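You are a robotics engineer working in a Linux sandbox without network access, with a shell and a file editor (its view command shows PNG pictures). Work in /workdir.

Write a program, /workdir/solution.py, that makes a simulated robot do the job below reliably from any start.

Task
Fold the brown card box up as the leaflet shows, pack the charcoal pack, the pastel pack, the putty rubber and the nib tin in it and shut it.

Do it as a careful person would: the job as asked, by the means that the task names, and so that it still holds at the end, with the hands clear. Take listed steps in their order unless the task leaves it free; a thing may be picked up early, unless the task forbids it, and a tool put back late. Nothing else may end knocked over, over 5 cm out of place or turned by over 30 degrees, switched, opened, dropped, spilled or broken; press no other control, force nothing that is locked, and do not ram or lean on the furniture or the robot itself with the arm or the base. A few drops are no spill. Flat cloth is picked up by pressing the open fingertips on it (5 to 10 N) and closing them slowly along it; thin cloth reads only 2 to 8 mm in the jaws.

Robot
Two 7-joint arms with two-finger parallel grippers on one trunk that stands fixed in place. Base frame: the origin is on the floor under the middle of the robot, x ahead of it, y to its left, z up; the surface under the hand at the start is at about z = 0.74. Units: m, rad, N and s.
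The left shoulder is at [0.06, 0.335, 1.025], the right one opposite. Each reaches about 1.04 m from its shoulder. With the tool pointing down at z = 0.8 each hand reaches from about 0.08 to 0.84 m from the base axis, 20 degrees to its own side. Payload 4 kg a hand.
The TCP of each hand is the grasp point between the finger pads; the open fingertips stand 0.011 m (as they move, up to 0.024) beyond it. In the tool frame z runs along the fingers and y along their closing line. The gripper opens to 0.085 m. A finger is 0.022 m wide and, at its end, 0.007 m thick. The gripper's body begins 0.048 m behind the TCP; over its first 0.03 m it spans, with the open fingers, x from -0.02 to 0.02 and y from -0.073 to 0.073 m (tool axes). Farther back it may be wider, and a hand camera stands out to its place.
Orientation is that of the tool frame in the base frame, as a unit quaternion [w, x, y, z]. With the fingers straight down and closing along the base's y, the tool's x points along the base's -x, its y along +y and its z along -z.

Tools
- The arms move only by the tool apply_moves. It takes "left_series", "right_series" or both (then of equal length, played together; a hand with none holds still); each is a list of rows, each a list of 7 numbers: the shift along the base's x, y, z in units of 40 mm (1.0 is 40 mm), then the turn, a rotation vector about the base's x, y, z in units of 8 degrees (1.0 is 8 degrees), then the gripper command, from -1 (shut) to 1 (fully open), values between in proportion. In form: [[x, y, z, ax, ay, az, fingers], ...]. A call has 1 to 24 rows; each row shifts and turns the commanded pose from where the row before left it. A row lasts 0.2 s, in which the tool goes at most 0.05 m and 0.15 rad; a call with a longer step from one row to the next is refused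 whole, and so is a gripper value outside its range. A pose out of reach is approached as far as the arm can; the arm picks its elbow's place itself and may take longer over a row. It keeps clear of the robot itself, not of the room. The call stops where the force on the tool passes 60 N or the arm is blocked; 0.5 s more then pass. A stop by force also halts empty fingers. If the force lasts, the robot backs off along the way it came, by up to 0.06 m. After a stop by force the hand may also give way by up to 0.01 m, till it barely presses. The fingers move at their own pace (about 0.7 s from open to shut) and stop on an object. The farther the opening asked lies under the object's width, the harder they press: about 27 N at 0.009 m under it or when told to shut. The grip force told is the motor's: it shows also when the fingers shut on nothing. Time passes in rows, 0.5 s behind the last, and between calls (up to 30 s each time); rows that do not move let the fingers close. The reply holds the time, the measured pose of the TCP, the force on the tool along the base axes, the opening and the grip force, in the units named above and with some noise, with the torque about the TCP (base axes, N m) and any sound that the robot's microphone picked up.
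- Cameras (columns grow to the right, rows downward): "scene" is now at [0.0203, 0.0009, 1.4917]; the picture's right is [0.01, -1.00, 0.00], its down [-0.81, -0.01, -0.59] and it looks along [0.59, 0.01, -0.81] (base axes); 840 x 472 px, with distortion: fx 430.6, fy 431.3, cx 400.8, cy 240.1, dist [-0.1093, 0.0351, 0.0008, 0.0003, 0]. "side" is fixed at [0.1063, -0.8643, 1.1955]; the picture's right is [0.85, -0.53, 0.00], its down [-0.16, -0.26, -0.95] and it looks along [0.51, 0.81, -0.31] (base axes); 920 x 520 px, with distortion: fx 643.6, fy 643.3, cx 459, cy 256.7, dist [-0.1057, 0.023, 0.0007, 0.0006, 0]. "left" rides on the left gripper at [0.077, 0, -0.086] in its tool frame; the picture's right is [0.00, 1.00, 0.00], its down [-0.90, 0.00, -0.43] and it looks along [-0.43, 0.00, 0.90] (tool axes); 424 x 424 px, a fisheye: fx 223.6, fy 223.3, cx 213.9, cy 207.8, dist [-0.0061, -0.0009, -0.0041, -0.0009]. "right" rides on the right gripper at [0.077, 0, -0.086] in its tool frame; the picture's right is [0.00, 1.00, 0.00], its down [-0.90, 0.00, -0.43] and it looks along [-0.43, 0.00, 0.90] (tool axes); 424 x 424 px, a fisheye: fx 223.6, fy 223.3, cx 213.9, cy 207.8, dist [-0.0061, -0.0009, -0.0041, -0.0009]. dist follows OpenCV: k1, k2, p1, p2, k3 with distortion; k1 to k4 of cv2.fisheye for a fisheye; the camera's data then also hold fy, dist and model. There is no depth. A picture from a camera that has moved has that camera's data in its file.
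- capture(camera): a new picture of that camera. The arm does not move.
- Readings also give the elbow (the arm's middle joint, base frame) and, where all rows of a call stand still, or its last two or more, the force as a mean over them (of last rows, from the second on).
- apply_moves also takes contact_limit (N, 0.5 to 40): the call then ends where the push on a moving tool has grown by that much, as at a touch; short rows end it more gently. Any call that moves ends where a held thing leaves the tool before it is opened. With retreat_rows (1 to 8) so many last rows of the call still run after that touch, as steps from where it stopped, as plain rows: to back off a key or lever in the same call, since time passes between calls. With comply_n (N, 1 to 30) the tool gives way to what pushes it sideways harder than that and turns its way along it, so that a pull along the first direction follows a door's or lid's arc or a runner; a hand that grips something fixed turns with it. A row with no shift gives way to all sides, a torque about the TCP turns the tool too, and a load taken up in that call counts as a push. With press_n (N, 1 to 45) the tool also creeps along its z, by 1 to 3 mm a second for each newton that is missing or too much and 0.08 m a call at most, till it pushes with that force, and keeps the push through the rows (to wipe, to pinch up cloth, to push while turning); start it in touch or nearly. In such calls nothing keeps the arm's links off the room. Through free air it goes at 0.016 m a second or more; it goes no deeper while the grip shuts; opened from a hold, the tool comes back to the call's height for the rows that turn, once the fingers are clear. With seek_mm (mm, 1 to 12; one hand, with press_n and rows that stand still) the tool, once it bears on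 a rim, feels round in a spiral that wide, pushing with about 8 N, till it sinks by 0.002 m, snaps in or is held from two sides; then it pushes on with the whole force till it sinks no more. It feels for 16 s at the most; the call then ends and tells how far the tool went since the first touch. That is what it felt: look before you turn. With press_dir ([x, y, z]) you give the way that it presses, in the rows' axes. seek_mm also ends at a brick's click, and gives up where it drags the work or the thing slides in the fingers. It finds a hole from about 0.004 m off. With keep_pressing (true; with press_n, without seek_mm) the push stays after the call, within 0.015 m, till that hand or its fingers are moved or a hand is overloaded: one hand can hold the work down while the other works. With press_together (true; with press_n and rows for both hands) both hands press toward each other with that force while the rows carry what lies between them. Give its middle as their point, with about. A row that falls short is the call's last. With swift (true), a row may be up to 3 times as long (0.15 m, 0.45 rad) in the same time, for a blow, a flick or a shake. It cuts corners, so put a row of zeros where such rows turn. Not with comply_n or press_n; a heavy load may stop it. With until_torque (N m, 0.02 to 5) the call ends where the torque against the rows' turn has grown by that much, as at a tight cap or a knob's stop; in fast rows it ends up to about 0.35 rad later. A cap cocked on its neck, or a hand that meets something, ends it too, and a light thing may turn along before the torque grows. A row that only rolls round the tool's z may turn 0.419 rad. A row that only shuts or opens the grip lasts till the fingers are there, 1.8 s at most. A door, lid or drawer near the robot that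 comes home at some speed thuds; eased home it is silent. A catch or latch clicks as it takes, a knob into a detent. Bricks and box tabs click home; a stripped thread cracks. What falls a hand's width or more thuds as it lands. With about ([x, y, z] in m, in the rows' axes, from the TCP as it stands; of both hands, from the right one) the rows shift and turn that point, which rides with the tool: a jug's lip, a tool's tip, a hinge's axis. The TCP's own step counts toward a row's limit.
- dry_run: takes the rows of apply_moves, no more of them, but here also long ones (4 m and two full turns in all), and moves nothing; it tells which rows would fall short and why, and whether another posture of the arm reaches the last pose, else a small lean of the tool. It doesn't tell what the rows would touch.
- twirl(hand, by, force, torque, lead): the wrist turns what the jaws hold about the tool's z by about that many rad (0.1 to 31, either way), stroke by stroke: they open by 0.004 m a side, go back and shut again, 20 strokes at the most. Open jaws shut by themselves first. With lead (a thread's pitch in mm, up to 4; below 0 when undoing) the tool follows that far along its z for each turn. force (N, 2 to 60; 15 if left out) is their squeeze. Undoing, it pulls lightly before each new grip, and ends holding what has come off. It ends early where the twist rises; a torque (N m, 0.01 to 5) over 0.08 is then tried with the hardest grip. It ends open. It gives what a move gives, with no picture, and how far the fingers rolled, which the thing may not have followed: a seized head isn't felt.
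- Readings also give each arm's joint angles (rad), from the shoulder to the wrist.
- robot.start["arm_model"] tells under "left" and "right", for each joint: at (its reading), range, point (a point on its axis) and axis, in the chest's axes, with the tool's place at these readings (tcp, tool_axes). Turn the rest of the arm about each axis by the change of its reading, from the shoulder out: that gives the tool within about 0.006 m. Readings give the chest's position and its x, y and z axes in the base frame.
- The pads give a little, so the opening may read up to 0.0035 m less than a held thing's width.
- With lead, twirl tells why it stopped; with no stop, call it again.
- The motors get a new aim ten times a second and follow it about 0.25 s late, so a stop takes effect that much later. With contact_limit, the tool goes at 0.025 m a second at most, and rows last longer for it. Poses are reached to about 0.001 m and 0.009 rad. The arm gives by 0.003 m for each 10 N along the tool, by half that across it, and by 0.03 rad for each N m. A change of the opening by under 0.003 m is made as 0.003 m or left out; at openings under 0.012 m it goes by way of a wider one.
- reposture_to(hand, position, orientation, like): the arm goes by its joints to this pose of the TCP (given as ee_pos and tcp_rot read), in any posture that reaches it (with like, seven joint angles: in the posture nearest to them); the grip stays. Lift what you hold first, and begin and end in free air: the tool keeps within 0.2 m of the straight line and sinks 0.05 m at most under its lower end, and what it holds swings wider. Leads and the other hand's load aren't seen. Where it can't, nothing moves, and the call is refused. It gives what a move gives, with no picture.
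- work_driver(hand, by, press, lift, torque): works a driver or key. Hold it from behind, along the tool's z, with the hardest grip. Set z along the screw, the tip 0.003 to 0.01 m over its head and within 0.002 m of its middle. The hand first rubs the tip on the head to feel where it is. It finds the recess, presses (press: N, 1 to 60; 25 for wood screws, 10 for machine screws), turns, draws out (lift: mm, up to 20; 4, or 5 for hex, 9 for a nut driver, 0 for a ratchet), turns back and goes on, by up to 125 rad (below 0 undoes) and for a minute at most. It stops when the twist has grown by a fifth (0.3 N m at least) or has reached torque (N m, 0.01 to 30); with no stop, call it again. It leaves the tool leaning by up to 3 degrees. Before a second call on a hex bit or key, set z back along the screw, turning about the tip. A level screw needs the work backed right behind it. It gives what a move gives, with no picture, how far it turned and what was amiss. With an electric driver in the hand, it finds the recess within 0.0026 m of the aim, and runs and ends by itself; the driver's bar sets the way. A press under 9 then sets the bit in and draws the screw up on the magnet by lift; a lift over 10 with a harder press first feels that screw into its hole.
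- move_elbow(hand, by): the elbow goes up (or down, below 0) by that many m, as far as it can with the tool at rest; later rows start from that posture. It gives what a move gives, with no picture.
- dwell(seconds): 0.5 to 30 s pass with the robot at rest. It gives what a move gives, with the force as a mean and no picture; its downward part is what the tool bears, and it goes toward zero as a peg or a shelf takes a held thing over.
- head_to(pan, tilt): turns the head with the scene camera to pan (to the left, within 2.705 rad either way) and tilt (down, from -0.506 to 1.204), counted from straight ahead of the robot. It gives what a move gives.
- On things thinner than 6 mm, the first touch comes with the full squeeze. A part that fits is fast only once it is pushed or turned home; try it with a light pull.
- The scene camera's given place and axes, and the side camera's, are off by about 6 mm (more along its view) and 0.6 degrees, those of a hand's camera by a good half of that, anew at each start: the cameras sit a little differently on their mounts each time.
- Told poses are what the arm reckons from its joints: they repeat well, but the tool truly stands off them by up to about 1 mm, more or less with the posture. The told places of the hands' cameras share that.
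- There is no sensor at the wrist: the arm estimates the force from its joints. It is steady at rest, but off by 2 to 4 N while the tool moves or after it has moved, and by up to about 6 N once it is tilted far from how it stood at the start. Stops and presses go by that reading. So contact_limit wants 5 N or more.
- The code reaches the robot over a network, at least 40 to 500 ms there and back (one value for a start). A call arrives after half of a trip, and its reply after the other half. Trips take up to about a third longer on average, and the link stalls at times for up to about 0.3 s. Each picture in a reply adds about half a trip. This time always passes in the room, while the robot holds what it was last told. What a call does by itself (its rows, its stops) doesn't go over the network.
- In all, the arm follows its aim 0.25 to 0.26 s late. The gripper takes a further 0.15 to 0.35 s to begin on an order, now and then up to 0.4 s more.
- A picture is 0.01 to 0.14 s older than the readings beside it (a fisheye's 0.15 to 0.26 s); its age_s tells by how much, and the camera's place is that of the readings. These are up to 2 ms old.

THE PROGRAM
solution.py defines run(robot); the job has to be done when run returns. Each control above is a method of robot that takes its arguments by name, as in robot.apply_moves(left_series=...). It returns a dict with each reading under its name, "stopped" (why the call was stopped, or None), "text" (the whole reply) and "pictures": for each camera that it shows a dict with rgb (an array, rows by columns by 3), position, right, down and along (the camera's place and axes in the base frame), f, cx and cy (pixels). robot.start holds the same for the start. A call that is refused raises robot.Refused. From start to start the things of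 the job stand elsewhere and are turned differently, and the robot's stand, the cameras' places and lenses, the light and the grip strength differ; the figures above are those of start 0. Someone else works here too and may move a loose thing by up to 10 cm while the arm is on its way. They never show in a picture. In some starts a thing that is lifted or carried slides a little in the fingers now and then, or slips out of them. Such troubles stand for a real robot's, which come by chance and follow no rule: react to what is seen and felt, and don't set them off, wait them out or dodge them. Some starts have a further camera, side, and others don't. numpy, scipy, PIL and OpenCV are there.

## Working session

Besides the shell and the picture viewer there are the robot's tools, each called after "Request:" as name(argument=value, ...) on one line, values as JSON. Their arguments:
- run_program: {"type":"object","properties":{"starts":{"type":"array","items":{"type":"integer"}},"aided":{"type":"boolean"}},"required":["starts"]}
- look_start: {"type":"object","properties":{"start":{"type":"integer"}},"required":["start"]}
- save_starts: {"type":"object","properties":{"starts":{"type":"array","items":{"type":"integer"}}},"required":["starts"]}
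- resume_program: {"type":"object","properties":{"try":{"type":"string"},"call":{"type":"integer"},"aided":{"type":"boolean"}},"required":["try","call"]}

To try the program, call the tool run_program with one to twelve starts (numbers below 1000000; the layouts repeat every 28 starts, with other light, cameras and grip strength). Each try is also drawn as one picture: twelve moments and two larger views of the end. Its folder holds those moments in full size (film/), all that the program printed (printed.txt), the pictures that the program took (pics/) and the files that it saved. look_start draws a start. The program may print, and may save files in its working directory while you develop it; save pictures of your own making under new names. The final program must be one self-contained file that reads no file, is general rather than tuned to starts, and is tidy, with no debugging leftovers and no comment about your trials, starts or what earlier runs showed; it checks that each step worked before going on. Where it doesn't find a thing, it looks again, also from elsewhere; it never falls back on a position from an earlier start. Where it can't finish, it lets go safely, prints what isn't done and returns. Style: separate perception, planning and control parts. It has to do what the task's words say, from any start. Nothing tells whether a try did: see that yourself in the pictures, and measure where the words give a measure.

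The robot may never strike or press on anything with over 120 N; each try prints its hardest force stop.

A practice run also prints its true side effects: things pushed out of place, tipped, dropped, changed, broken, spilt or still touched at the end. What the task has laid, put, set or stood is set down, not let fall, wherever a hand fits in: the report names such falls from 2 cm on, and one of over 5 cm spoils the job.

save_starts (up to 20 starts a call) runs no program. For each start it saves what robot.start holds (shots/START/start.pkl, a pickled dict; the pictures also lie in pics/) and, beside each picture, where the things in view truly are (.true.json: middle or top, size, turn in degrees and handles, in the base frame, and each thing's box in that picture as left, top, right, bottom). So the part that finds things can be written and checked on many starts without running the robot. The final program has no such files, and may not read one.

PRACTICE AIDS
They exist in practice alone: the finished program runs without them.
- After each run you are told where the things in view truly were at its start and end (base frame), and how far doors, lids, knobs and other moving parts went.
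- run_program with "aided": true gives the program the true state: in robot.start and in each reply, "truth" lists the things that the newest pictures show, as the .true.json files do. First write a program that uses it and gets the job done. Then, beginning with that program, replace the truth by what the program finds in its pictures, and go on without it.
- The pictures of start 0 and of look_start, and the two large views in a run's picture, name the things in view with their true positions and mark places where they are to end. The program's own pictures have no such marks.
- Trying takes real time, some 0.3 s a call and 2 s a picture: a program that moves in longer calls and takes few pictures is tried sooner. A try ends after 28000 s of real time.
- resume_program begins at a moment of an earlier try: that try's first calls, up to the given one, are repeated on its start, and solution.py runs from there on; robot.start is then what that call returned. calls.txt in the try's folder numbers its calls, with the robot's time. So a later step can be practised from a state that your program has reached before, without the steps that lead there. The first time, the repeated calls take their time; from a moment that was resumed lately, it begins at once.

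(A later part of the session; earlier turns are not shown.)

```bash
cd /workdir && cat src/3_planning.py | head -330
```

```text
# ---------------------------------------------------------------------------
# Planning: tool poses and the routines made of them
# ---------------------------------------------------------------------------

class Aim(NamedTuple):
    """A pose of the TCP with an opening of the jaws."""
    pos: np.ndarray
    rot: np.ndarray
    width: float

    def at(self, place):
        return Aim(place.to_table(self.pos), place.rotation() @ self.rot, self.width)

    def moved(self, shift):
        return self._replace(pos=self.pos + shift)


class Stroke(NamedTuple):
    """One move of a routine.

    With `fly`, the hand comes over from its parking place; with `guard`, it stops at a touch;
    with `holds`, something must be between its jaws afterwards.
    """
    ways: dict
    step: float = 12
    still: int = 0
    pause: float = 0
    press: float = 0
    limit: float = 15
    fly: bool = False
    guard: bool = False
    holds: bool = False


def finger_length(width):
    """How far the fingertips stand beyond the TCP; they swing on links as they open."""
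    return 23.8 - 57.15 + np.sqrt(57.15 ** 2 - (width / 2 - 5) ** 2)


def aim(point, width, camera, lean=(0, 0), finger=(0, 0), corner=0):
    """The pose that puts the fingertips at a point.

    The camera stands out toward `camera` and the wrist leans by the vector `lean`.
    With `finger`, the point is on the inner face of the finger on that side; with
    `corner`, it lies that far toward the camera.
    """
    along = turning((-lean[1], lean[0], 0)) @ -UP
    closing = unit(np.cross(along, np.r_[camera, 0]))
    rot = np.column_stack([np.cross(closing, along), closing, along])
    spot = (corner, np.sign(closing[:2] @ finger) * width / 2, finger_length(width))
    return Aim(np.asarray(point, float) - rot @ spot, rot, width)


def placed(routine, place):
    """A routine given in the box frame, brought into the table frame."""
    return [stroke._replace(ways={hand: [a.at(place) for a in aims]
                                  for hand, aims in stroke.ways.items()})
            for stroke in routine]


def aims_of(routine, hand):
    return [a for stroke in routine for a in stroke.ways.get(hand, [])]


def holding(hand, spot, toward, force, lean=30, width=60, camera_on_top=True):
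    """Press the card onto the table and stay, leaning out of the other hand's way."""
    away = heading(toward)

    def at(z):
        return aim((*spot, z), width, -away if camera_on_top else away, away * lean)

    return [Stroke({hand: [at(110)]}, fly=True),
            Stroke({hand: [at(12)]}, guard=True),
            Stroke({hand: [at(12)]}, press=force)]


def creasing(hand, name, top, camera, along=0.0, tilt=25, start=0.0):
    """Bend a panel from `start` to `top` and wait there; it springs back about two fifths.

    A panel that lies flat is first lifted by the friction of a finger on its edge.
    """
    panel = PANELS[name]
    out = panel.outward
    across = np.array([-out[1], out[0]])
    length = ((panel.outline - panel.hinge) @ out).max()

    def at(reach, z, lean=7):
        spot = panel.hinge + across * along + out * reach
        return aim((*spot, z), 40, across * camera, out * lean, finger=out)

    def behind(angle):
        lean = np.interp(angle, (60, 120), (7, tilt))
        if angle < 85:
            return at(length * cos(angle) + 1.5 * sin(angle) - 5,
                      max(2, length * sin(angle) - 14), lean)
        return at(0.72 * length * cos(angle) - 1.5, 0.72 * length * sin(angle), lean)

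    routine = [Stroke({hand: [at(length + 8, 110)]}, fly=True),
               Stroke({hand: [at(length + 8, 10)]}, guard=True)]
    if start < 15:
        grip = length - 14
        arc = [at(grip * cos(a), (length - 3) * sin(a) - 2) for a in range(8, 49, 8)]
        routine += [Stroke({hand: [at(length + 8, -2), at(grip, -2)]}, step=8, still=1, limit=35),
                    Stroke({hand: arc}, step=6, limit=30),
                    Stroke({hand: [at(length + 8, 25), at(length + 8, 2)]}, step=30)]
    clear = length * cos(0.55 * top) + 12
    back = [behind(a) for a in np.arange(top - 15, 0.55 * top, -15)]
    return routine + [
        Stroke({hand: [behind(a) for a in np.linspace(12, top, 16)]}, step=10, pause=8, limit=25),
        Stroke({hand: back + [at(clear, 28, 10), at(clear, 75, 10)]}, step=15)]


def ear_folding(side, ends):
    """Sweep these ears of a side inward, pinch each against its wall and set the wall upright."""
    sign = SIGN[side]

    def at(x, y, width, z=13, lean=(0, 0)):
        return aim((sign * x, y, z), width, (0, -1), lean, finger=(-sign, 0))

    routine = []
    for end in ends:
        def ear(x, beyond, width, z=13, lean=(0, -8)):
            return at(x, end * (73.2 + beyond), width, z, np.multiply(lean, (sign, end)))

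        sweep = [ear(x, beyond, 0, 11, (18, 0)) for x, beyond in ((122, 35), (100, 35), (85, 33), (72, 25))]
        routine += [
            Stroke({side: [ear(122, 35, 0, 85, (18, 0))]}, step=40, fly=not routine),
            Stroke({side: sweep[:1]}, guard=True),
            Stroke({side: sweep[1:] + [ear(68, 15, 0, 11, (6, 3))]}, step=15, limit=11),
            Stroke({side: [ear(53, 15, 34, lean=(3, 3))]}, still=3, limit=9),
            Stroke({side: [ear(64, 15, 50, lean=(0, 3))]}, step=4, still=2, limit=9),
            Stroke({side: [ear(62, 3, 50, lean=(0, -2)), ear(60, -15, 50), ear(62, -35, 50)]}, step=10),
            Stroke({side: [ear(71, -35, 22)]}, step=3, still=2, pause=8),
            Stroke({side: [ear(64, -18, 40), ear(58, -5, 48), ear(56, 22, 52)]}, step=5, limit=10),
            Stroke({side: [ear(56, 22, 52, 85)]}, step=15, limit=9)]
    return routine + [
        Stroke({side: [at(66, 0, 50, 85)]}, step=25, fly=not routine),
        Stroke({side: [at(66, 0, 50, 25), at(40, 0, 50, 25)]}, step=15, still=4),
        Stroke({side: [at(60, 0, 50, 25), at(60, 0, 50, 80)]}, step=15)]


def at_front(y, z, width, lean=0, finger=0, x=-45):
    """A pose of the right hand for the front wall, leaning out from the box by `lean`."""
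    return aim((x, y, z), width, (-1, 0), (0, -lean), finger=(0, finger))


def front_curling():
    """Lift the end of the inner wall by friction, so that a finger fits under it."""
    def edge(out, z, lean=7):
        return at_front(-HALF_DEPTH - out, z, 60, lean, -1, x=0)

    arc = [edge(47 + 40 * cos(a), 47 * sin(a) - 2) for a in range(8, 73, 8)]
    return [Stroke({"right": [edge(109, 110)]}, fly=True),
            Stroke({"right": [edge(109, 10)]}, guard=True),
            Stroke({"right": [edge(109, -2), edge(87, -2)]}, step=8, still=1, limit=35),
            Stroke({"right": arc}, step=8, limit=30),
            Stroke({"right": [edge(90, 45, 10), edge(125, 40, 15)]}, step=30)]


def front_raising(fly=False):
    """Run the shut fingers under the curled wall to raise it, then hook a finger behind it."""
    ramp = [at_front(-HALF_DEPTH - out, z, 0, lean) for out, z, lean in (
        (85, 8, 40), (76, 18, 38), (66, 38, 30), (49, 58, 15), (26, 70, 5), (0, 72, 5), (-18, 69, 8), (-28, 65, 10))]
    return [Stroke({"right": [at_front(-201, 40, 0, 30)]}, step=30, still=2, fly=fly),
            Stroke({"right": [at_front(-197, 6, 0, 40)]}, step=30),
            Stroke({"right": ramp}, step=10),
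            Stroke({"right": [at_front(-47, 65, 46, 10, 1)]}, step=6, still=2),
            Stroke({"right": [at_front(-47, 63, 44, 30, 1)]}, step=8)]


def front_catching():
    """The same for a wall that has been rolled over before and has sprung back."""
    lift = [at_front(y, z, FULL_WIDTH, 48, -1) for y, z in ((-135, 14), (-103, 18), (-92, 27), (-78, 36))]
    return [Stroke({"right": [lift[0].moved((0, -20, 70))]}, fly=True),
            Stroke({"right": lift[:1]}, guard=True),
            Stroke({"right": lift[1:]}, step=8),
            Stroke({"right": [at_front(-78, 36, 42, 38, -1)]}, step=6, still=2)]


def front_rolling():
    """Roll the inner wall down over the ears; the left hand then leaves the floor for the wall's top."""
    roll = [at_front(y, z, width, lean, 1) for y, z, width, lean in (
        (-46, 52, 37, 20), (-45, 42, 35, 10), (-45, 31, 34, 0))]
    pinch = [at_front(y, z, width, 0, 1) for y, z, width in ((-49, 23, 28), (-55, 21, 21), (-61, 20, 15))]
    rise = aims_of(front_hold(), "left")[0].moved(UP * -20)
    return [Stroke({"right": roll}, step=5, still=1, limit=20),
            Stroke({"right": pinch}, step=2, still=2, limit=30),
            Stroke({"left": [rise, on_wall_top(90).moved((0, 70, 0)), on_wall_top(60)]}, step=25),
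            Stroke({"left": [on_wall_top(44)]}, step=5, still=1, limit=40),
            Stroke({"right": [at_front(-70, 22, 6, 0, 1)]}, step=3, still=2, limit=30)]


def on_wall_top(z):
    return aim((58, -72, z), 0, (0, 1), (22, 8))


def tab_pressing(depth):
    """Press on the pinched wall, toward the slots, while the pinching fingers stroke it down."""
    return [Stroke({"right": [at_front(-70, 17 - depth, 6, 0, 1)], "left": [on_wall_top(40 - depth)]},
                   step=2, still=3, limit=55)]


def front_leaving():
    return [Stroke({"right": [at_front(-73, 23, 24)]}, still=2, limit=20),
            Stroke({"right": [at_front(-73, 23, 70), at_front(-73, 90, 70)]}, step=25),
            Stroke({"left": [on_wall_top(90)]}, step=20)]


def tray_tipping():
    """Fold the back wall by standing the tray up on it, then let the tray spring back."""
    def at(angle, out=149, height=40):
        spot = (0, HALF_DEPTH - out * cos(angle) + height * sin(angle) - 6,
                CARD / 2 + out * sin(angle) + height * cos(angle))
        return aim(spot, 0, (-1, 0), (np.interp(angle, (0, 60), (10, 28)),
                                      np.interp(angle, (0, 60, 90), (-15, -8, -8))))

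    return [Stroke({"right": [at(0, 170, 110)]}, fly=True),
            Stroke({"right": [at(0, 167, 38)]}, guard=True),
            Stroke({"right": [at(0)]}, step=8),
            Stroke({"right": [at(a) for a in range(6, 91, 6)]}, step=20, pause=8, limit=30),
            Stroke({"right": [at(a) for a in range(84, 35, -6)] + [at(36, 180)]}, step=20)]


def side_grip(side, camera):
    """The left hand's pose astride a side wall, as a function of height and opening."""
    return lambda z, width: aim((SIGN[side] * HALF_WIDTH, 0, z), width, (0, camera))


def front_grip(tilt=0.0):
    """The same astride the front wall, with the tray tipped by `tilt`."""
    pivot = np.array([0, HALF_DEPTH, CARD / 2])
    tip = turning((-tilt, 0, 0))

    def grip(z, width):
        level = aim((0, -73.2, z), width, (1, 0), (-0.6 * tilt, 0))
        return Aim(pivot + tip @ (level.pos - pivot), tip @ level.rot, width)

    return grip


def grips_for(box):
    """Where the box can be pinched in its present state."""
    if box.angles["front wall"] > 82:
        return [front_grip()]
    highest = max(box.angles[f"{side} side"] for side in HANDS)
    return [side_grip(side, camera) for side in HANDS for camera in (-1, 1)
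            if box.angles[f"{side} side"] > highest - 8]


def pinching(grip):
    return [Stroke({"left": [grip(110, 44)]}, fly=True),
            Stroke({"left": [grip(22, 44)]}, guard=True),
            Stroke({"left": [grip(22, 0)]}, still=3, holds=True)]


def righting(tilt):
    """Take the tipped tray by its front wall and set it down; the lid rises."""
    arc = [front_grip(a)(22, 0) for a in np.linspace(tilt, 0, 12)]
    return pinching(front_grip(tilt)) + [Stroke({"left": arc}, step=15, holds=True)]


def sliding(grip, path):
    """Slide the pinched box along a path of places that begins where it is, and let go."""
    own = [Place(*path[0].to_own((x, y, 0))[:2], yaw - path[0].yaw) for x, y, yaw in path]
    return ([Stroke({"left": [grip(23, 0).at(place) for place in own]}, step=15, holds=True)]
            + placed([Stroke({"left": [grip(22, 0)]}, still=1),
                      Stroke({"left": [grip(22, 32)]}, still=2),
                      Stroke({"left": [grip(90, 32)]}, step=25)], own[-1]))


def side_hold(side, force, width=60):
    """Hold the floor while the hand on that side works, with the lid pointing away from the robot."""
    return holding(OTHER[side], (-35 * SIGN[side], 0), 90 + 90 * SIGN[side], force, width=width)


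def side_poses():
    """All that is done to the sides and ears, to plan where the box lies for it."""
    return [stroke for side in HANDS for stroke in side_hold(side, 32)
            + creasing(side, f"{side} side", 150, -SIGN[side]) + ear_folding(side, (1, -1))]


def front_hold():
    return holding("left", (0, 35), 90, 36, lean=20, width=50, camera_on_top=False)


def front_folding(box):
    """Bring the front wall up and the inner wall down, from however far they are folded."""
    wall, top, inner = (box.angles[name] for name in ("front wall", "wall top", "inner wall"))
    if wall < 25:
        start = front_curling() + front_raising()
    else:
        start = front_raising(fly=True) if wall + top + inner < 105 else front_catching()
    return front_hold() + start + front_rolling()


def back_hold():
    return holding("left", (0, 106), 90, 25, width=30, camera_on_top=False)


LID_CREASES = {"lid flap": 106, "left lid wing": 156, "right lid wing": 156}


def lid_creasing(name, start=0.0):
    """Crease the flap or a wing of the lid while that lies on the table."""
    top = LID_CREASES[name]
    if name == "lid flap":
        return holding("right", (10, 160), -45, 36, width=50) + creasing("left", name, top, 1, 10, 8, start)
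    if name == "left lid wing":
        return holding("right", (30, 195), 0, 36) + creasing("left", name, top, 1, start=start)
    return holding("left", (-10, 195), 180, 36, lean=25) + creasing("right", name, top, -1, start=start)


class Grasp(NamedTuple):
    """The right hand astride a good: the hand's place, the good's width and the lean toward the camera."""
    place: Place
    span: float
    lean: float = 0

    def pose(self, z, play):
        """With the fingertips at this height once they hold, and the jaws wider than the good by `play`."""
        holding = aim((0, 0, z), self.span, (-1, 0), (-self.lean, 0))
        return holding._replace(width=self.span + play).at(self.place)

    def carried(self, goal):
        return [self._replace(place=Place(*row)).pose(CARRYING, SQUEEZE) for row in np.linspace(self.place, goal, 5)]


HOVERING, CARRYING = 110, 70
WIDE, LOOSE, SQUEEZE = 20, 8, -6
GRASP_HEIGHT = 5
```

```bash
cd /workdir && cat src/3_planning.py | tail -n +331
```

```text
def seat_of(good, box):
    return Place(*box.place.to_table((*good.seat, 0))[:2], box.place.yaw - 90)


def lies_clear(good, place, box):
    """Whether a good at this place is in the box, out of the way of the lid's flap and wings."""
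    x, y, _ = box.place.to_own((place.x, place.y, 0))
    along = abs(heading(place.yaw - box.place.yaw)) if not good.round else np.array([1, 0])
    half_x, half_y = (good.length * along + good.width * along[::-1]) / 2
    return abs(x) + half_x < 87 and -65 < y - half_y and y + half_y < 80


def lifting(grasp, foot):
    """Close on a good that stands at this height and lift it over the box's walls."""
    return [Stroke({"right": [grasp.pose(foot + GRASP_HEIGHT, WIDE)]}),
            Stroke({"right": [grasp.pose(foot + GRASP_HEIGHT, SQUEEZE)]}, still=4, holds=True),
            Stroke({"right": [grasp.pose(CARRYING, SQUEEZE)]}, step=15, holds=True)]


def releasing(grasp, z):
    return [Stroke({"right": [grasp.pose(z, LOOSE)]}, still=3),
            Stroke({"right": [grasp.pose(HOVERING, LOOSE)]}, step=20)]


def packing_poses():
    """The poses over the seats, to plan where the box is packed."""
    return [Stroke({"right": [Grasp(Place(*good.seat, -90), good.width).pose(z, 0)
                              for good in GOODS.values() for z in (CARD, HOVERING)]})]


def shutting(back_wall):
    """Shut the lid, starting with the back wall at this angle.

    The right hand keeps the box from sliding while the left swings the lid over.
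    The left then spans the lid's hinge as a backstop while the right tucks the flap in
    and presses the lid home.
    """
    def front(y, z, lean):
        return aim((0, y, z), 50, (0, 1), (0, -lean), corner=11)

    def rear(y, z, lean, width=0):
        return aim((0, y, z), width, (1, 0), (0, lean), finger=(0, -1))

    def raising(angle, out=9, lower=20):
        return rear(HALF_DEPTH + 190 * cos(angle) + out, 190 * sin(angle) - lower, 15)

    def lid_spot(angle, reach):
        return np.array([HALF_DEPTH - reach * sin(angle), WALL + CARD / 2 + reach * cos(angle)])

    def on_lid(angle, reach, lean, width=0, back=0):
        surface = lid_spot(angle, reach) + heading(angle) * CARD / 2
        return rear(*(surface + heading(-lean) * back), lean, width)

    def on_flap(angle, fold, off=0):
        outward = heading(angle + fold)
        spot = lid_spot(angle, LID) + heading(angle + fold + 90) * 21 + outward * (CARD / 2 + off)
        return front(*spot, 20)

    swing = [raising(a) for a in np.linspace(back_wall, 90, 8)]
    swing += [on_lid(a, reach, lean, back=6) for a, reach, lean in (
        (10, 120, 25), (20, 120, 25), (30, 115, 28), (40, 110, 28), (50, 100, 28), (58, 85, 28))]
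    return [
        Stroke({"right": [front(-105, 110, 38)]}, fly=True),
        Stroke({"right": [front(-92, 42, 38), front(-79, 42, 38)]}, guard=True),
        Stroke({"left": [raising(back_wall, 45, -60)]}, fly=True),
        Stroke({"left": [raising(back_wall, 45)]}, guard=True),
        Stroke({"left": swing[:11]}, step=20, limit=8),
        Stroke({"left": swing[11:12]}, limit=8),
        Stroke({"left": swing[12:]}, limit=8),
        Stroke({"left": [on_lid(58, 85, 20, back=3), on_lid(58, 85, 20, 68, back=3)]}, still=3),
        Stroke({"left": [on_lid(62, 68, 24, 68, back=2), on_lid(68, 52, 31, 68)]}, step=8, still=1),
        Stroke({"left": [on_lid(68, 52, 31, 57)]}, still=2),
        Stroke({"right": [front(-105, 50, 30), front(-105, 95, 20), on_flap(68, 55)]}, step=20),
        Stroke({"right": [on_flap(68, fold) for fold in (70, 85, 97, 106)] + [on_flap(68, 106, -5)]},
               step=8, still=1),
        Stroke({"right": [on_flap(73, 105, -5), on_flap(78, 104, -5)],
                "left": [on_lid(73, 52, 26, 56), on_lid(78, 52, 21, 56)]}, step=5, still=1, limit=20),
        Stroke({"right": [on_flap(78, 100, 15), front(-110, 90, 20)]}, step=8),
        Stroke({"left": [on_lid(84, 52, 16, 56)]}, step=5, limit=20),
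        Stroke({"right": [front(-50, 90, 30)]}, step=20),
        Stroke({"right": [front(-50, 50, 30)]}, guard=True, limit=22, pause=8),
        Stroke({"left": [on_lid(84, 52, 16, 56).moved((0, 5, 30)), on_lid(84, 52, 16, 56).moved((0, 60, 90))]}),
        Stroke({"right": [front(-50, 75, 30)]}, step=8)]


def lid_pressing():
    """Press the lid down until it is level with the walls."""
    top = aim((0, -48, 110), 0, (-1, 0))
    return [Stroke({"right": [top]}, fly=True),
            Stroke({"right": [top.moved(UP * -61)]}, guard=True, limit=22),
            Stroke({"right": [top.moved(UP * -61)]}, still=2, limit=22),
            Stroke({"right": [top.moved(UP * -40)]}, step=8)]


# ---------------------------------------------------------------------------
# Planning: reach, clearance and where on the table to work
# ---------------------------------------------------------------------------

FULL_WIDTH = 85
SHOULDER = {"left": np.array([60.0, 335, 285]), "right": np.array([60.0, -335, 285])}
WRIST_BEHIND_TCP = 310
REACH = (270, 710)


class Kinematics:
    """One arm's joints, to choose postures that keep the elbow out and the joints free."""

    def __init__(self, start, hand):
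        model = start["arm_model"][hand]
        chest = np.array(start["chest axes"]).T
        origin = np.array(start["chest position"]) * 1000 - TABLE
        self.outward = -SIGN[hand]
        self.zero = np.array(model["at"])
        self.low, self.high = np.array(model["range"]).T
        self.points = np.array(model["point"]) @ chest.T * 1000 + origin
        self.axes = unit(np.array(model["axis"]) @ chest.T)
        self.tcp = chest @ model["tcp"] * 1000 + origin
        self.tool = Rotation.from_matrix(chest @ np.array(model["tool_axes"]).T).as_matrix()

    def forward(self, joints):
        """The TCP's position and rotation, and the elbow's position."""
        turns = Rotation.from_rotvec(self.axes * (joints - self.zero)[:, None]).as_matrix()
        rot, shift, links = np.eye(3), np.zeros(3), []
        for turn, point in zip(turns, self.points):
            links.append(rot @ point + shift)
            shift = shift + rot @ (point - turn @ point)
            rot = rot @ turn
        return rot @ self.tcp + shift, rot @ self.tool, links[3]

    def solve(self, target, seed):
        def misfit(joints):
            pos, rot, elbow = self.forward(joints)
            room = np.minimum(joints - self.low, self.high - joints)
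            return np.r_[(pos - target.pos) * 0.03, (rot - target.rot).ravel() * 6,
                         (elbow[1] * self.outward - 470) * 0.001, np.maximum(0.45 - room, 0)]

        result = least_squares(misfit, seed, bounds=(self.low + 0.02, self.high - 0.02),
                               max_nfev=25, ftol=1e-3)
        return result.x, result.cost

    def posture(self, aims):
        """The joints at the first aim from which all are best followed, and the worst misfit."""
        picks = np.unique(np.linspace(0, len(aims) - 1, 7).astype(int))
        options = []
        for roll in (2.1, 0.0, -2.1):
            first, worst = self.solve(aims[0], np.array([-0.4, 0.8, -1.1, 1.5, 0.7, 1.3, roll]))
            if any(abs(first[6] - other[6]) < 0.5 for other, _ in options):
                continue
            joints = first
            for index in picks[1:]:
                joints, cost = self.solve(aims[index], joints)
                worst = max(worst, cost)
            options.append((first, worst))
        return min(options, key=lambda option: option[1])


def hand_balls(aims):
    """Balls (x, y, z, radius) that cover the hand and wrist at each of the aims."""
    balls = []
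    for pos, rot, width in aims:
        tip = finger_length(width)
        local = [(0, sign * (width / 2 + out), tip - back, radius) for sign in (-1, 1)
                 for out, back, radius in ((0, 9, 10), (4, 28, 12), (14, 50, 19))]
        local += [(0, 42, -65, 27), (0, -42, -65, 27), (0, 0, -95, 42), (77, 0, -90, 28),
                  (42, 0, -160, 42), (0, 0, -150, 45), (0, 0, -230, 48), (0, 0, -WRIST_BEHIND_TCP, 60)]
        local = np.array(local, float)
        balls.append(np.column_stack([local[:, :3] @ rot.T + pos, local[:, 3]]))
    return np.array(balls)


def finger_balls(tool):
    return hand_balls([tool])[0, :6]


def arm_balls(hand, tool, elbow):
    """The same for a whole arm."""
    balls = hand_balls([tool])[0]
    joints = (balls[-1], np.r_[elbow, 70], np.r_[SHOULDER[hand], 75])
    return np.vstack([balls, np.linspace(*joints[:2], 7), np.linspace(*joints[1:], 7)])


def gap_between(first, second):
    first, second = first.reshape(-1, 1, 4), second.reshape(1, -1, 4)
    return (np.linalg.norm(first[..., :3] - second[..., :3], axis=2) - first[..., 3] - second[..., 3]).min()


class Work:
    """The room that a routine on the box takes, to be judged at any place on the table."""

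    def __init__(self, box, routine):
        self.rim = box.rim_points()
        self.floor = box.faces()["floor"]
        self.balls = {hand: hand_balls(aims_of(routine, hand)) for hand in HANDS
                      if aims_of(routine, hand)}

    def margin(self, site, place):
        """The least room to spare in reach, toward the robot and on the table."""
        margins = [site.clearance(place.to_table(self.rim)).min(),
                   place.to_table(self.floor)[:, 0].min() - site.front + 20]
        for hand, balls in self.balls.items():
            centres, radii = place.to_table(balls[..., :3]), balls[..., 3]
            wrists = centres[:, -1]
            reach = np.linalg.norm(wrists - SHOULDER[hand], axis=1)
            margins += [reach.min() - REACH[0], REACH[1] - reach.max(),
                        np.linalg.norm(wrists[:, :2], axis=1).min() - 150,
                        np.linalg.norm(wrists[:, :2] - SHOULDER[OTHER[hand]][:2], axis=1).min() - 170,
                        (site.clearance(centres - UP * radii[..., None]) - radii).min() + 10]
        return min(margins)


def viewing(hand, spot, camera):
    """The pose that brings the hand's camera over a spot, as far as reach and the leaflet allow."""
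    tip = np.minimum(spot[:2] - 77 * heading(camera), (520, 400)) - SHOULDER[hand][:2]
    tip *= min(1, 620 / np.linalg.norm(tip))
    return aim((*(SHOULDER[hand][:2] + tip), 200), FULL_WIDTH, heading(camera))


def best_place(site, box, routine, usual, turns=(0,)):
    """The place near the usual one that leaves the routine the most room."""
    work = Work(box, routine)
    places = [Place(usual.x + dx, usual.y + dy, usual.yaw + turn) for turn in turns
              for dx in range(-60, 91, 10) for dy in range(-90, 71, 10)]

    def merit(place):
        detour = np.hypot(place.x - usual.x, place.y - usual.y) + 2 * abs(place.yaw - usual.yaw)
        return min(work.margin(site, place), 25) - 0.06 * detour

    return max(places, key=merit)


def slide_path(site, box, goal):
    """Places from where the box is to the goal, on a way that keeps clear of other things."""
    start = np.array(box.place)
    goal = np.r_[goal[:2], start[2] + wrap(goal.yaw - start[2])]
    rim = box.rim_points()

    def path(shift, share):
        via = np.r_[(start[:2] + goal[:2]) / 2 + shift, start[2] + share * (goal[2] - start[2])]
        return [Place(*row) for row in np.vstack([np.linspace(start, via, 7), np.linspace(via, goal, 7)[1:]])]

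    def cost(places):
        crowding = sum(max(0, 25 - site.clearance(place.to_table(rim)).min()) ** 2 for place in places)
        overhang = sum(max(0, site.front + 80 - place.x) ** 2 for place in places)
        return crowding + overhang + np.linalg.norm(np.diff(places, axis=0), axis=1).sum()

    return min((path((dx, dy), share) for dx in (0, -40, 40) for dy in (0, 40, 80, 120, -40)
                for share in (0.5, 0.1, 0.9)), key=cost)


def best_stance(site, box):
    """The roomiest way to crease a side where the box lies: side, hand, holding routine, options for `creasing`.

    The holding fingers keep away from the slots in the floor, where they would catch.
    """
    stances = []
    for side, hand, camera, along in product(HANDS, HANDS, (-1, 1), (0, -35, 35)):
        sign = SIGN[side]
        work = creasing(hand, f"{side} side", 150, camera, along)
        worker = hand_balls(aims_of(work, hand)[::3])
        for swing in (0, -35, 35, -70, 70):
            spot = (-sign * (35 + abs(swing) / 4), max(sign * along, -18))
            hold = holding(OTHER[hand], spot, 90 + 90 * sign + swing, 32)
            holder = hand_balls(aims_of(hold, OTHER[hand])[-1:])
            wrists = box.place.to_table(worker[:, -1, :3]) - box.place.to_table(holder[0, -1, :3])
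            margin = min(Work(box, hold + work).margin(site, box.place) + 10, 40,
                         gap_between(worker, holder) + 25, (-SIGN[hand] * wrists[:, 1]).min() - 60)
            merit = margin - 0.1 * abs(swing) - 0.1 * abs(along)
            stances.append((merit, (side, hand, hold, dict(camera=camera, along=along))))
    return max(stances, key=lambda entry: entry[0])[1]


def best_grasp(site, box, good, place, others):
    """The grasp with most room in reach, toward tall things and beside the `others`: (good, place) pairs."""
    seat = seat_of(good, box)

    def merit(grasp):
        poses = [g.pose(z, WIDE) for g in (grasp, grasp._replace(place=seat)) for z in (10, HOVERING)]
        balls = hand_balls(poses)
        reach = np.linalg.norm(balls[:, -1, :3] - SHOULDER["right"], axis=1)
        tips = balls[0, [0, 3], :3]
        margin = min(12, REACH[1] - reach.max(), reach.min() - REACH[0] + 20,
                     (site.clearance(balls[..., :3] + UP * 60) - balls[..., 3]).min(),
                     gap_between(balls[0], np.insert(box.place.to_table(box.rim_points()), 3, 0, axis=1)),
                     *(other.distance(at, tips).min() - 8 for other, at in others))
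        return margin - 0.2 * grasp.lean - 0.02 * abs(grasp.place.yaw + 70) - 0.5 * (grasp.span - good.width)

    turns = range(-360, 181, 30 if good.round else 90 if good.length < 60 else 180)
    return max((Grasp(place._replace(yaw=place.yaw + turn), good.length if turn % 180 else good.width, lean)
                for turn in turns if -250 < place.yaw + turn < 35 for lean in (0, 20)), key=merit)
```

```bash
cd /workdir && cat src/4_control.py src/5_job.py
```

```text
# ---------------------------------------------------------------------------
# Control
# ---------------------------------------------------------------------------

PARKING = {"left": np.array([400.0, 410, 250]), "right": np.array([390.0, -340, 250])}


class Arms:
    """Plays routines on the two arms and keeps track of their commanded poses."""

    def __init__(self, robot):
        self.robot = robot
        self.reading = dict(robot.start)
        self.kinematics = {hand: Kinematics(robot.start, hand) for hand in HANDS}
        self.rest = {hand: self.kinematics[hand].posture([Aim(PARKING[hand], turning((0, 180, 0)), 0)])[0]
                     for hand in HANDS}
        self.aim = {hand: self.measured(hand) for hand in HANDS}
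        self.parked = set()
        self.pressing = set()
        self.heard = ""

    def measured(self, hand):
        rot = Rotation.from_quat(np.roll(self.reading[f"{hand}_tcp_rot"], -1)).as_matrix()
        return Aim(np.array(self.reading[f"{hand}_ee_pos"]) * 1000 - TABLE, rot,
                   min(self.reading[f"{hand}_width"] * 1000, FULL_WIDTH))

    def force(self, hand):
        return np.array(self.reading[f"{hand}_contact_force"])

    def call(self, control, **arguments):
        try:
            reply = getattr(self.robot, control)(**arguments)
        except self.robot.Refused as refusal:
            raise Trouble(f"{control} was refused: {refusal}") from refusal
        self.reading.update(reply)
        self.heard += str(reply.get("heard") or "")
        return reply

    def resync(self, hand):
        self.aim[hand] = self.measured(hand)._replace(width=self.aim[hand].width)

    def rows_toward(self, targets, step):
        """Rows that take the hands to their targets together."""
        legs = {}
        for hand, target in targets.items():
            now = self.aim[hand]
            legs[hand] = (target.pos - now.pos, Rotation.from_matrix(target.rot @ now.rot.T).as_rotvec(),
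                          target.width - now.width)
        count = max(max(np.linalg.norm(shift) / step, np.linalg.norm(turn) / min(0.13, 0.005 * step + 0.02),
                        abs(opening) / 10) for shift, turn, opening in legs.values())
        count = max(1, int(np.ceil(count - 1e-6)))
        return {hand: [[*(shift / count / 40), *(np.degrees(turn) / count / 8),
                        (self.aim[hand].width + opening * row / count) / FULL_WIDTH * 2 - 1]
                       for row in range(1, count + 1)]
                for hand, (shift, turn, opening) in legs.items()}

    def move(self, ways, step=45, still=0, **options):
        """Take the hands through their aims; a grip that ends by itself only interrupts this."""
        rows, waypoint = {hand: [] for hand in ways}, []
        for index, targets in enumerate(zip(*ways.values())):
            for hand, leg in self.rows_toward(dict(zip(ways, targets)), step).items():
                rows[hand] += leg
            waypoint += [index] * len(leg)
            self.aim.update(zip(ways, targets))
        for hand in ways:
            rows[hand] += [[0] * 6 + rows[hand][-1][6:]] * still
        waypoint += waypoint[-1:] * still
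        self.parked -= set(ways)
        self.pressing -= set(ways)
        for first in range(0, len(waypoint), 24):
            series = {f"{hand}_series": np.array(rows[hand][first:first + 24], float).round(6).tolist()
                      for hand in ways}
            stopped = self.call("apply_moves", **series, **options)["stopped"]
            if not stopped:
                continue
            for hand in HANDS:
                self.resync(hand)
            if "held thing" not in stopped or options:
                raise Trouble(stopped)
            row = int("".join(filter(str.isdigit, stopped.split("row")[1].split()[0])))
            done = waypoint[min(first + row, len(waypoint)) - 1]
            return self.move({hand: aims[done:] for hand, aims in ways.items()}, step, still)

    def press(self, hand, force):
        self.move({hand: [self.aim[hand]]}, still=4, press_n=force, press_dir=[0, 0, -1],
                  keep_pressing=True, comply_n=2)
        self.resync(hand)
        self.pressing.add(hand)
        if self.force(hand)[2] < force / 2:
            raise Trouble(f"the {hand} hand found nothing to press on")

    def feel(self, hand, target):
        """Go slowly toward the target until the hand touches something; the height of the fingertips there."""
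        try:
            self.move({hand: [target]}, step=2.5, contact_limit=7)
        except Trouble:
            pos, rot, width = self.measured(hand)
            return (pos + rot[:, 2] * finger_length(width))[2]
        raise Trouble(f"the {hand} hand felt nothing under it")

    def holds(self, hand):
        return self.measured(hand).width > self.aim[hand].width + 1.5

    def parking_aim(self, hand, roll, width):
        joints = np.r_[self.rest[hand][:6], roll]
        return Aim(PARKING[hand], self.kinematics[hand].forward(joints)[1], width), joints

    def overhead(self, hand, target):
        """The target raised to the parking height, or as high as the arm reaches there."""
        wrist = target.pos - target.rot[:, 2] * WRIST_BEHIND_TCP - SHOULDER[hand]
        room = np.sqrt(max((REACH[1] - 15) ** 2 - wrist[:2] @ wrist[:2], 0)) - wrist[2]
        return target.moved(UP * max(0, min(room, PARKING[hand][2] - 30 - target.pos[2])))

    def park(self, *hands):
        """Take the hands straight up and then out of the way."""
        for hand in hands:
            if hand not in self.parked:
                roll = self.reading[f"{hand}_joint angles"][6]
                parking, _ = self.parking_aim(hand, np.clip(roll, -2.6, 2.6), self.aim[hand].width)
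                self.move({hand: [self.overhead(hand, self.aim[hand]), parking]})
                self.parked.add(hand)

    def fly(self, hand, aims):
        """Go by the parking place to the first aim, in a posture that suits all of them."""
        self.park(hand)
        posture, _ = self.kinematics[hand].posture(aims)
        parking, joints = self.parking_aim(hand, posture[6], self.aim[hand].width)
        self.call("reposture_to", hand=hand, position=((parking.pos + TABLE) / 1000).tolist(),
                  orientation=np.roll(Rotation.from_matrix(parking.rot).as_quat(), 1).tolist(),
                  like=joints.tolist())
        self.aim[hand] = parking
        self.move({hand: [self.overhead(hand, aims[0]), aims[0]]}, still=1)

    def check(self, hand, limit):
        """The hand must have arrived, without being pushed harder than the limit."""
        force = np.linalg.norm(self.force(hand))
        miss = np.linalg.norm(self.measured(hand).pos - self.aim[hand].pos)
        if force > limit or miss > 6 + force:
            self.move({hand: [self.measured(hand)._replace(width=self.aim[hand].width)]})
            raise Trouble(f"the {hand} hand is {miss:.0f} mm off its aim and feels {force:.0f} N")

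    def play(self, stroke, later=()):
        """Play a stroke given in the table frame; a flight picks a posture that suits the later ones."""
        hand = next(iter(stroke.ways))
        if stroke.press:
            return self.press(hand, stroke.press)
        if stroke.fly:
            self.fly(hand, aims_of([stroke, *later], hand))
        elif stroke.guard:
            self.move(stroke.ways, step=5, contact_limit=stroke.limit - 5)
        else:
            self.move(stroke.ways, stroke.step, stroke.still)
        for hand in stroke.ways:
            self.check(hand, stroke.limit)
        if stroke.holds and not self.holds(hand):
            raise Trouble(f"the {hand} hand holds nothing")
        if stroke.pause:
            self.call("dwell", seconds=stroke.pause)

    def balls(self, camera):
        """Balls that cover what this camera may see of the robot."""
        balls = [finger_balls(self.measured(hand)) if hand == camera else
                 arm_balls(hand, self.measured(hand), np.array(self.reading[f"{hand}_elbow"]) * 1000 - TABLE)
                 for hand in HANDS]
        return np.vstack(balls) + (0, 0, 0, 5)

    def let_go(self):
        """Open what is pinched and park, the pressing hand last."""
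        for hand in sorted(HANDS, key=lambda hand: hand in self.pressing) * 2:
            try:
                if hand not in self.parked and self.holds(hand):
                    width = min(self.measured(hand).width + 50, FULL_WIDTH)
                    self.move({hand: [self.aim[hand]._replace(width=width)]}, still=2)
                self.park(hand)
            except Trouble as trouble:
                print(f"Taking the {hand} hand away: {trouble}.")


class Eyes:
    """Takes the pictures and keeps the cameras' corrections."""

    def __init__(self, arms):
        self.arms = arms
        self.mounts = {camera: np.zeros(6) for camera in ("scene", *HANDS)}
        self.greys = {}

    def picture(self, camera):
        shot = self.arms.call("capture", camera=camera)["pictures"][camera]
        picture = Picture(camera, shot, self.arms.balls(camera), self.mounts[camera])
        if camera not in self.greys:
            self.greys[camera] = table_colour(picture)
        picture.balance(self.greys[camera])
        return picture

    def view(self, hand, spot, camera=180):
        """A picture from a hand camera above the spot."""
        self.arms.park(OTHER[hand])
        self.arms.fly(hand, [viewing(hand, spot, camera)])
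        picture = self.picture(hand)
        self.arms.park(hand)
        return picture

    def overview(self):
        self.arms.park(*HANDS)
        return self.picture("scene")

    def survey(self):
        """Find the flat blank, and calibrate all cameras on it."""
        self.arms.park(*HANDS)
        self.arms.call("head_to", pan=0.15, tilt=0.95)
        for _ in range(3):
            first = self.overview()
            box = search_box(first, Box(Place(500, 200, 0), FLAT))
            middle = box.place.to_table((0, 50, 0))
            pictures = [first] + [self.view(hand, middle, camera) for hand in HANDS
                                  for camera in (180, 90 * SIGN[hand], 0)]
            pictures.append(self.overview())
            box = fit_place(pictures, box, calibrate=True, reaches=(14, 10, 6, 4, 3, 2, 2))
            if borne_out(pictures, box, 0.1):
                self.mounts = {picture.camera: picture.mount for picture in pictures}
                return box, Site(pictures[-1], box)
        raise Trouble("the flat box was not found")

    def look(self, box, hinges):
        """Find the box anew with the hands out of the way, and measure these hinges."""
        for hand in HANDS:
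            scene = self.overview()
            faces = box.faces()
            middle = np.mean([faces[PANELS[name].parent].mean(0) for name in hinges or ["back wall"]], 0)
            pictures = [scene, self.view(hand, box.place.to_table(middle))]
            box = fit_box(pictures, box, hinges)
            if borne_out(pictures, box):
                return box, Site(scene, box)
            hinges = list(FLAT)
        raise Trouble("the box is no longer recognised")

    def glance(self, hand, box):
        """The box as seen from a hand that hovers over it; it has to be about where it was."""
        pictures = [self.picture("scene"), self.picture(hand)]
        seen = likeliest(pictures, [fit_place(pictures, guess) for guess in stances(box)])
        if apart(seen.place, box.place) > 15 or not borne_out(pictures, seen):
            raise Trouble("the box is not where it was")
        return seen

    def find(self, good, box, site):
        """Where a good lies, seen from the head or else from a hand over the box and along the table."""
        spots = [box.place, *((x, y) for y in (-100, -350) for x in (350, 600))]
        best = search_good(self.overview(), site, good, (500, 0), 480, 2.5)
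        while best[0] < 0.65 and spots:
            spot = np.array(spots.pop(0)[:2])
            best = max(best, search_good(self.view("right", spot), site, good, spot, 220, 1.5))
        if best[0] < 0.35:
            raise Trouble(f"nothing like the {good.colour} one was found")
        return best[1]

    def below_hand(self, goods, site, middle):
        """The places of those of the goods that the hovering right hand sees."""
        picture = self.picture("right")
        matches = {good: search_good(picture, site, good, middle, 150, 1.25) for good in goods}
        return {good: place for good, (score, place) in matches.items() if score > 0.5}
# ---------------------------------------------------------------------------
# The job
# ---------------------------------------------------------------------------

ATTEMPTS = 6


class Job:
    """The leaflet's steps in their order; each is checked, and repeated until it holds."""

    def __init__(self, robot):
        self.arms = Arms(robot)
        self.eyes = Eyes(self.arms)
        self.box = self.site = self.station = None
        self.found = {}
        self.stowed = set()

    def angle(self, hinge):
        return self.box.angles[hinge]

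    def look(self, *hinges):
        self.box, self.site = self.eyes.look(self.box, hinges)

    def work(self, routine):
        """Play a routine on the box; each hand checks the box's place before it goes down."""
        for index in range(len(routine)):
            stroke, *later = placed(routine[index:], self.box.place)
            self.arms.play(stroke, later)
            if stroke.fly:
                self.box = self.eyes.glance(next(iter(stroke.ways)), self.box)

    def achieve(self, goal, done, action, *hinges):
        """Act and look until the goal is seen to hold; a box that has strayed is first slid back."""
        for _ in range(ATTEMPTS):
            if done():
                return
            try:
                if self.station and apart(self.box.place, self.station) > 40:
                    self.slide()
                else:
                    action()
            except Trouble as trouble:
                print(f"Trying to {goal}: {trouble}.")
            self.arms.let_go()
            self.look(*hinges)
        if not done():
            raise Trouble(f"could not {goal}")

    def slide(self):
        """Take the box by a wall, set it upright if it is tipped and slide it to its station."""
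        upright = self.box._replace(tipped=False)
        path = slide_path(self.site, upright, self.station)
        grip = min(grips_for(self.box), key=lambda grip: self.arms.kinematics["left"].posture(
            [grip(22, 0).at(place) for place in path])[1])
        self.work((righting(self.angle("back wall")) if self.box.tipped else pinching(grip)) + sliding(grip, path))
        self.box = upright._replace(place=self.station)

    def make_room(self, routine, usual, turns, *hinges):
        """Bring the box to a station where the routine has room."""
        self.station = best_place(self.site, self.box._replace(tipped=False), routine, usual, turns)
        self.achieve("slide the box", lambda: apart(self.box.place, self.station) < 12 and not self.box.tipped,
                     self.slide, *hinges)

    def raise_side(self, side, hand, hold, **options):
        name = f"{side} side"
        self.work(hold + creasing(hand, name, 150, start=self.angle(name), **options))
        self.box = self.box.folded({name: 86, f"{side} back ear": -11, f"{side} front ear": -11})

    def raise_side_at_station(self, side):
        self.raise_side(side, side, side_hold(side, 32), camera=-SIGN[side])

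    def raise_sides(self):
        hinges = [f"{side} side" for side in HANDS]

        def lying():
            return [side for side in HANDS if self.angle(f"{side} side") < 75]

        def raise_first():
            *stance, options = best_stance(self.site, self.box)
            self.raise_side(*stance, **options)

        self.achieve("raise a side", lambda: len(lying()) < 2, raise_first, *hinges)
        self.make_room(side_poses(), Place(455, 205, -90), (0, -10, 10, 20), *hinges)
        self.achieve("raise both sides", lambda: not lying(), lambda: self.raise_side_at_station(lying()[0]), *hinges)

    def fold_ears(self):
        def open_ends(side):
            return [end for end, name in ((1, "back"), (-1, "front")) if self.angle(f"{side} {name} ear") < 84]

        def unfinished():
            return [side for side in HANDS if open_ends(side) or self.angle(f"{side} side") < 80]

        def fold():
            side = unfinished()[0]
            if self.angle(f"{side} side") < 75 and len(open_ends(side)) == 2:
                self.raise_side_at_station(side)
            else:
                self.work(side_hold(side, 15, 40) + ear_folding(side, open_ends(side)))
                self.box = self.box.folded({f"{side} back ear": 94, f"{side} front ear": 94})

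        self.achieve("fold the four ears in", lambda: not unfinished(), fold,
                     *(f"{side} {part}" for part in ("side", "back ear", "front ear") for side in HANDS))

    def lock_front(self):
        def fold():
            self.work(front_folding(self.box))
            self.arms.heard = ""
            for depth in (0, 2, 4, 6, 8):
                if self.arms.heard.count("click") < 2 and self.arms.force("left")[2] < 48:
                    self.work(tab_pressing(depth))
            self.work(front_leaving())

        self.make_room(front_folding(self.box), Place(420, 250, -10), (0, 10, 20, -15, -30))
        self.achieve("lock the front wall", lambda: self.angle("front wall") > 82, fold, "front wall", "inner wall")

    def fold_back_wall(self):
        tipping = back_hold() + tray_tipping()
        creases = [stroke for name in LID_CREASES for stroke in lid_creasing(name)]
        self.make_room(tipping + creases, Place(400, 210, -90), (0, -10, 10, 20))
        self.achieve("fold the back wall", lambda: self.angle("back wall") > 25, lambda: self.work(tipping),
                     "back wall")

    def fold_lid_flaps(self):
        for name, least in (("lid flap", 42), ("left lid wing", 87), ("right lid wing", 87)):
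            self.achieve(f"fold the {name} in", lambda: self.angle(name) > least,
                         lambda: self.work(lid_creasing(name, self.angle(name))), name)

    def pick(self, good, place):
        """Take up a good that was seen at this place; returns the grasp."""
        grasp = best_grasp(self.site, self.box, good, place, [])
        self.arms.fly("right", [grasp.pose(HOVERING, WIDE), *grasp.carried(seat_of(good, self.box))])
        seen = self.eyes.below_hand(GOODS.values(), self.site, place)
        if good not in seen or np.hypot(seen[good].x - place.x, seen[good].y - place.y) > 40:
            raise Trouble("it is no longer where it was seen")
        better = best_grasp(self.site, self.box, good, seen.pop(good), seen.items())
        poses = [Grasp(Place(*row), *better[1:]).pose(HOVERING, WIDE)
                 for row in np.linspace(grasp.place, better.place, 4)]
        self.arms.move({"right": poses + [better.pose(55, WIDE)]}, step=25)
        foot = self.arms.feel("right", better.pose(-12, WIDE))
        for stroke in lifting(better, foot):
            self.arms.play(stroke)
        return better

    def set_down(self, grasp, highest):
        """Lower the good until it stands, which has to be below `highest`, and let go."""
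        height = self.arms.feel("right", grasp.pose(-5, SQUEEZE))
        if height > highest or not self.arms.holds("right"):
            raise Trouble("it did not come to stand")
        for stroke in releasing(grasp, height):
            self.arms.play(stroke)

    def carry(self, grasp, goal):
        self.arms.play(Stroke({"right": grasp.carried(goal)}, step=25, still=2, holds=True))
        return grasp._replace(place=goal)

    def stow(self, good):
        taken = grasp = self.pick(good, self.found[good])
        try:
            grasp = self.carry(grasp, seat_of(good, self.box))
            self.box = self.eyes.glance("right", self.box)
            grasp = self.carry(grasp, seat_of(good, self.box))
            self.set_down(grasp, 35)
            self.stowed.add(good)
        except Trouble:
            if self.arms.holds("right"):
                self.set_down(self.carry(grasp, taken.place), 35)
            raise

    def packed(self, good):
        place = self.found[good] = self.eyes.find(good, self.box, self.site)
        return good in self.stowed and lies_clear(good, place, self.box)

    def pack(self):
        routine = packing_poses() + shutting(self.angle("back wall"))
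        self.make_room(routine, Place(410, 180, 0), (0, -10, 10), "back wall")
        for name, good in [*GOODS.items()] * 2:
            self.achieve(f"pack the {name}", lambda: self.packed(good), lambda: self.stow(good))

    def shut(self):
        def close():
            self.work(lid_pressing() if self.angle("lid") > 75 else shutting(self.angle("back wall")))

        self.achieve("shut the lid", lambda: self.angle("back wall") + self.angle("lid") > 174, close,
                     "back wall", "lid")

    def steps(self):
        return [self.raise_sides, self.fold_ears, self.lock_front, self.fold_back_wall,
                self.fold_lid_flaps, self.pack, self.shut]

    def do(self):
        self.box, self.site = self.eyes.survey()
        for step in self.steps():
            step()


def run(robot):
    job = Job(robot)
    try:
        job.do()
    except Trouble as trouble:
        print(f"Not done: {trouble}.")
    job.arms.let_go()
```

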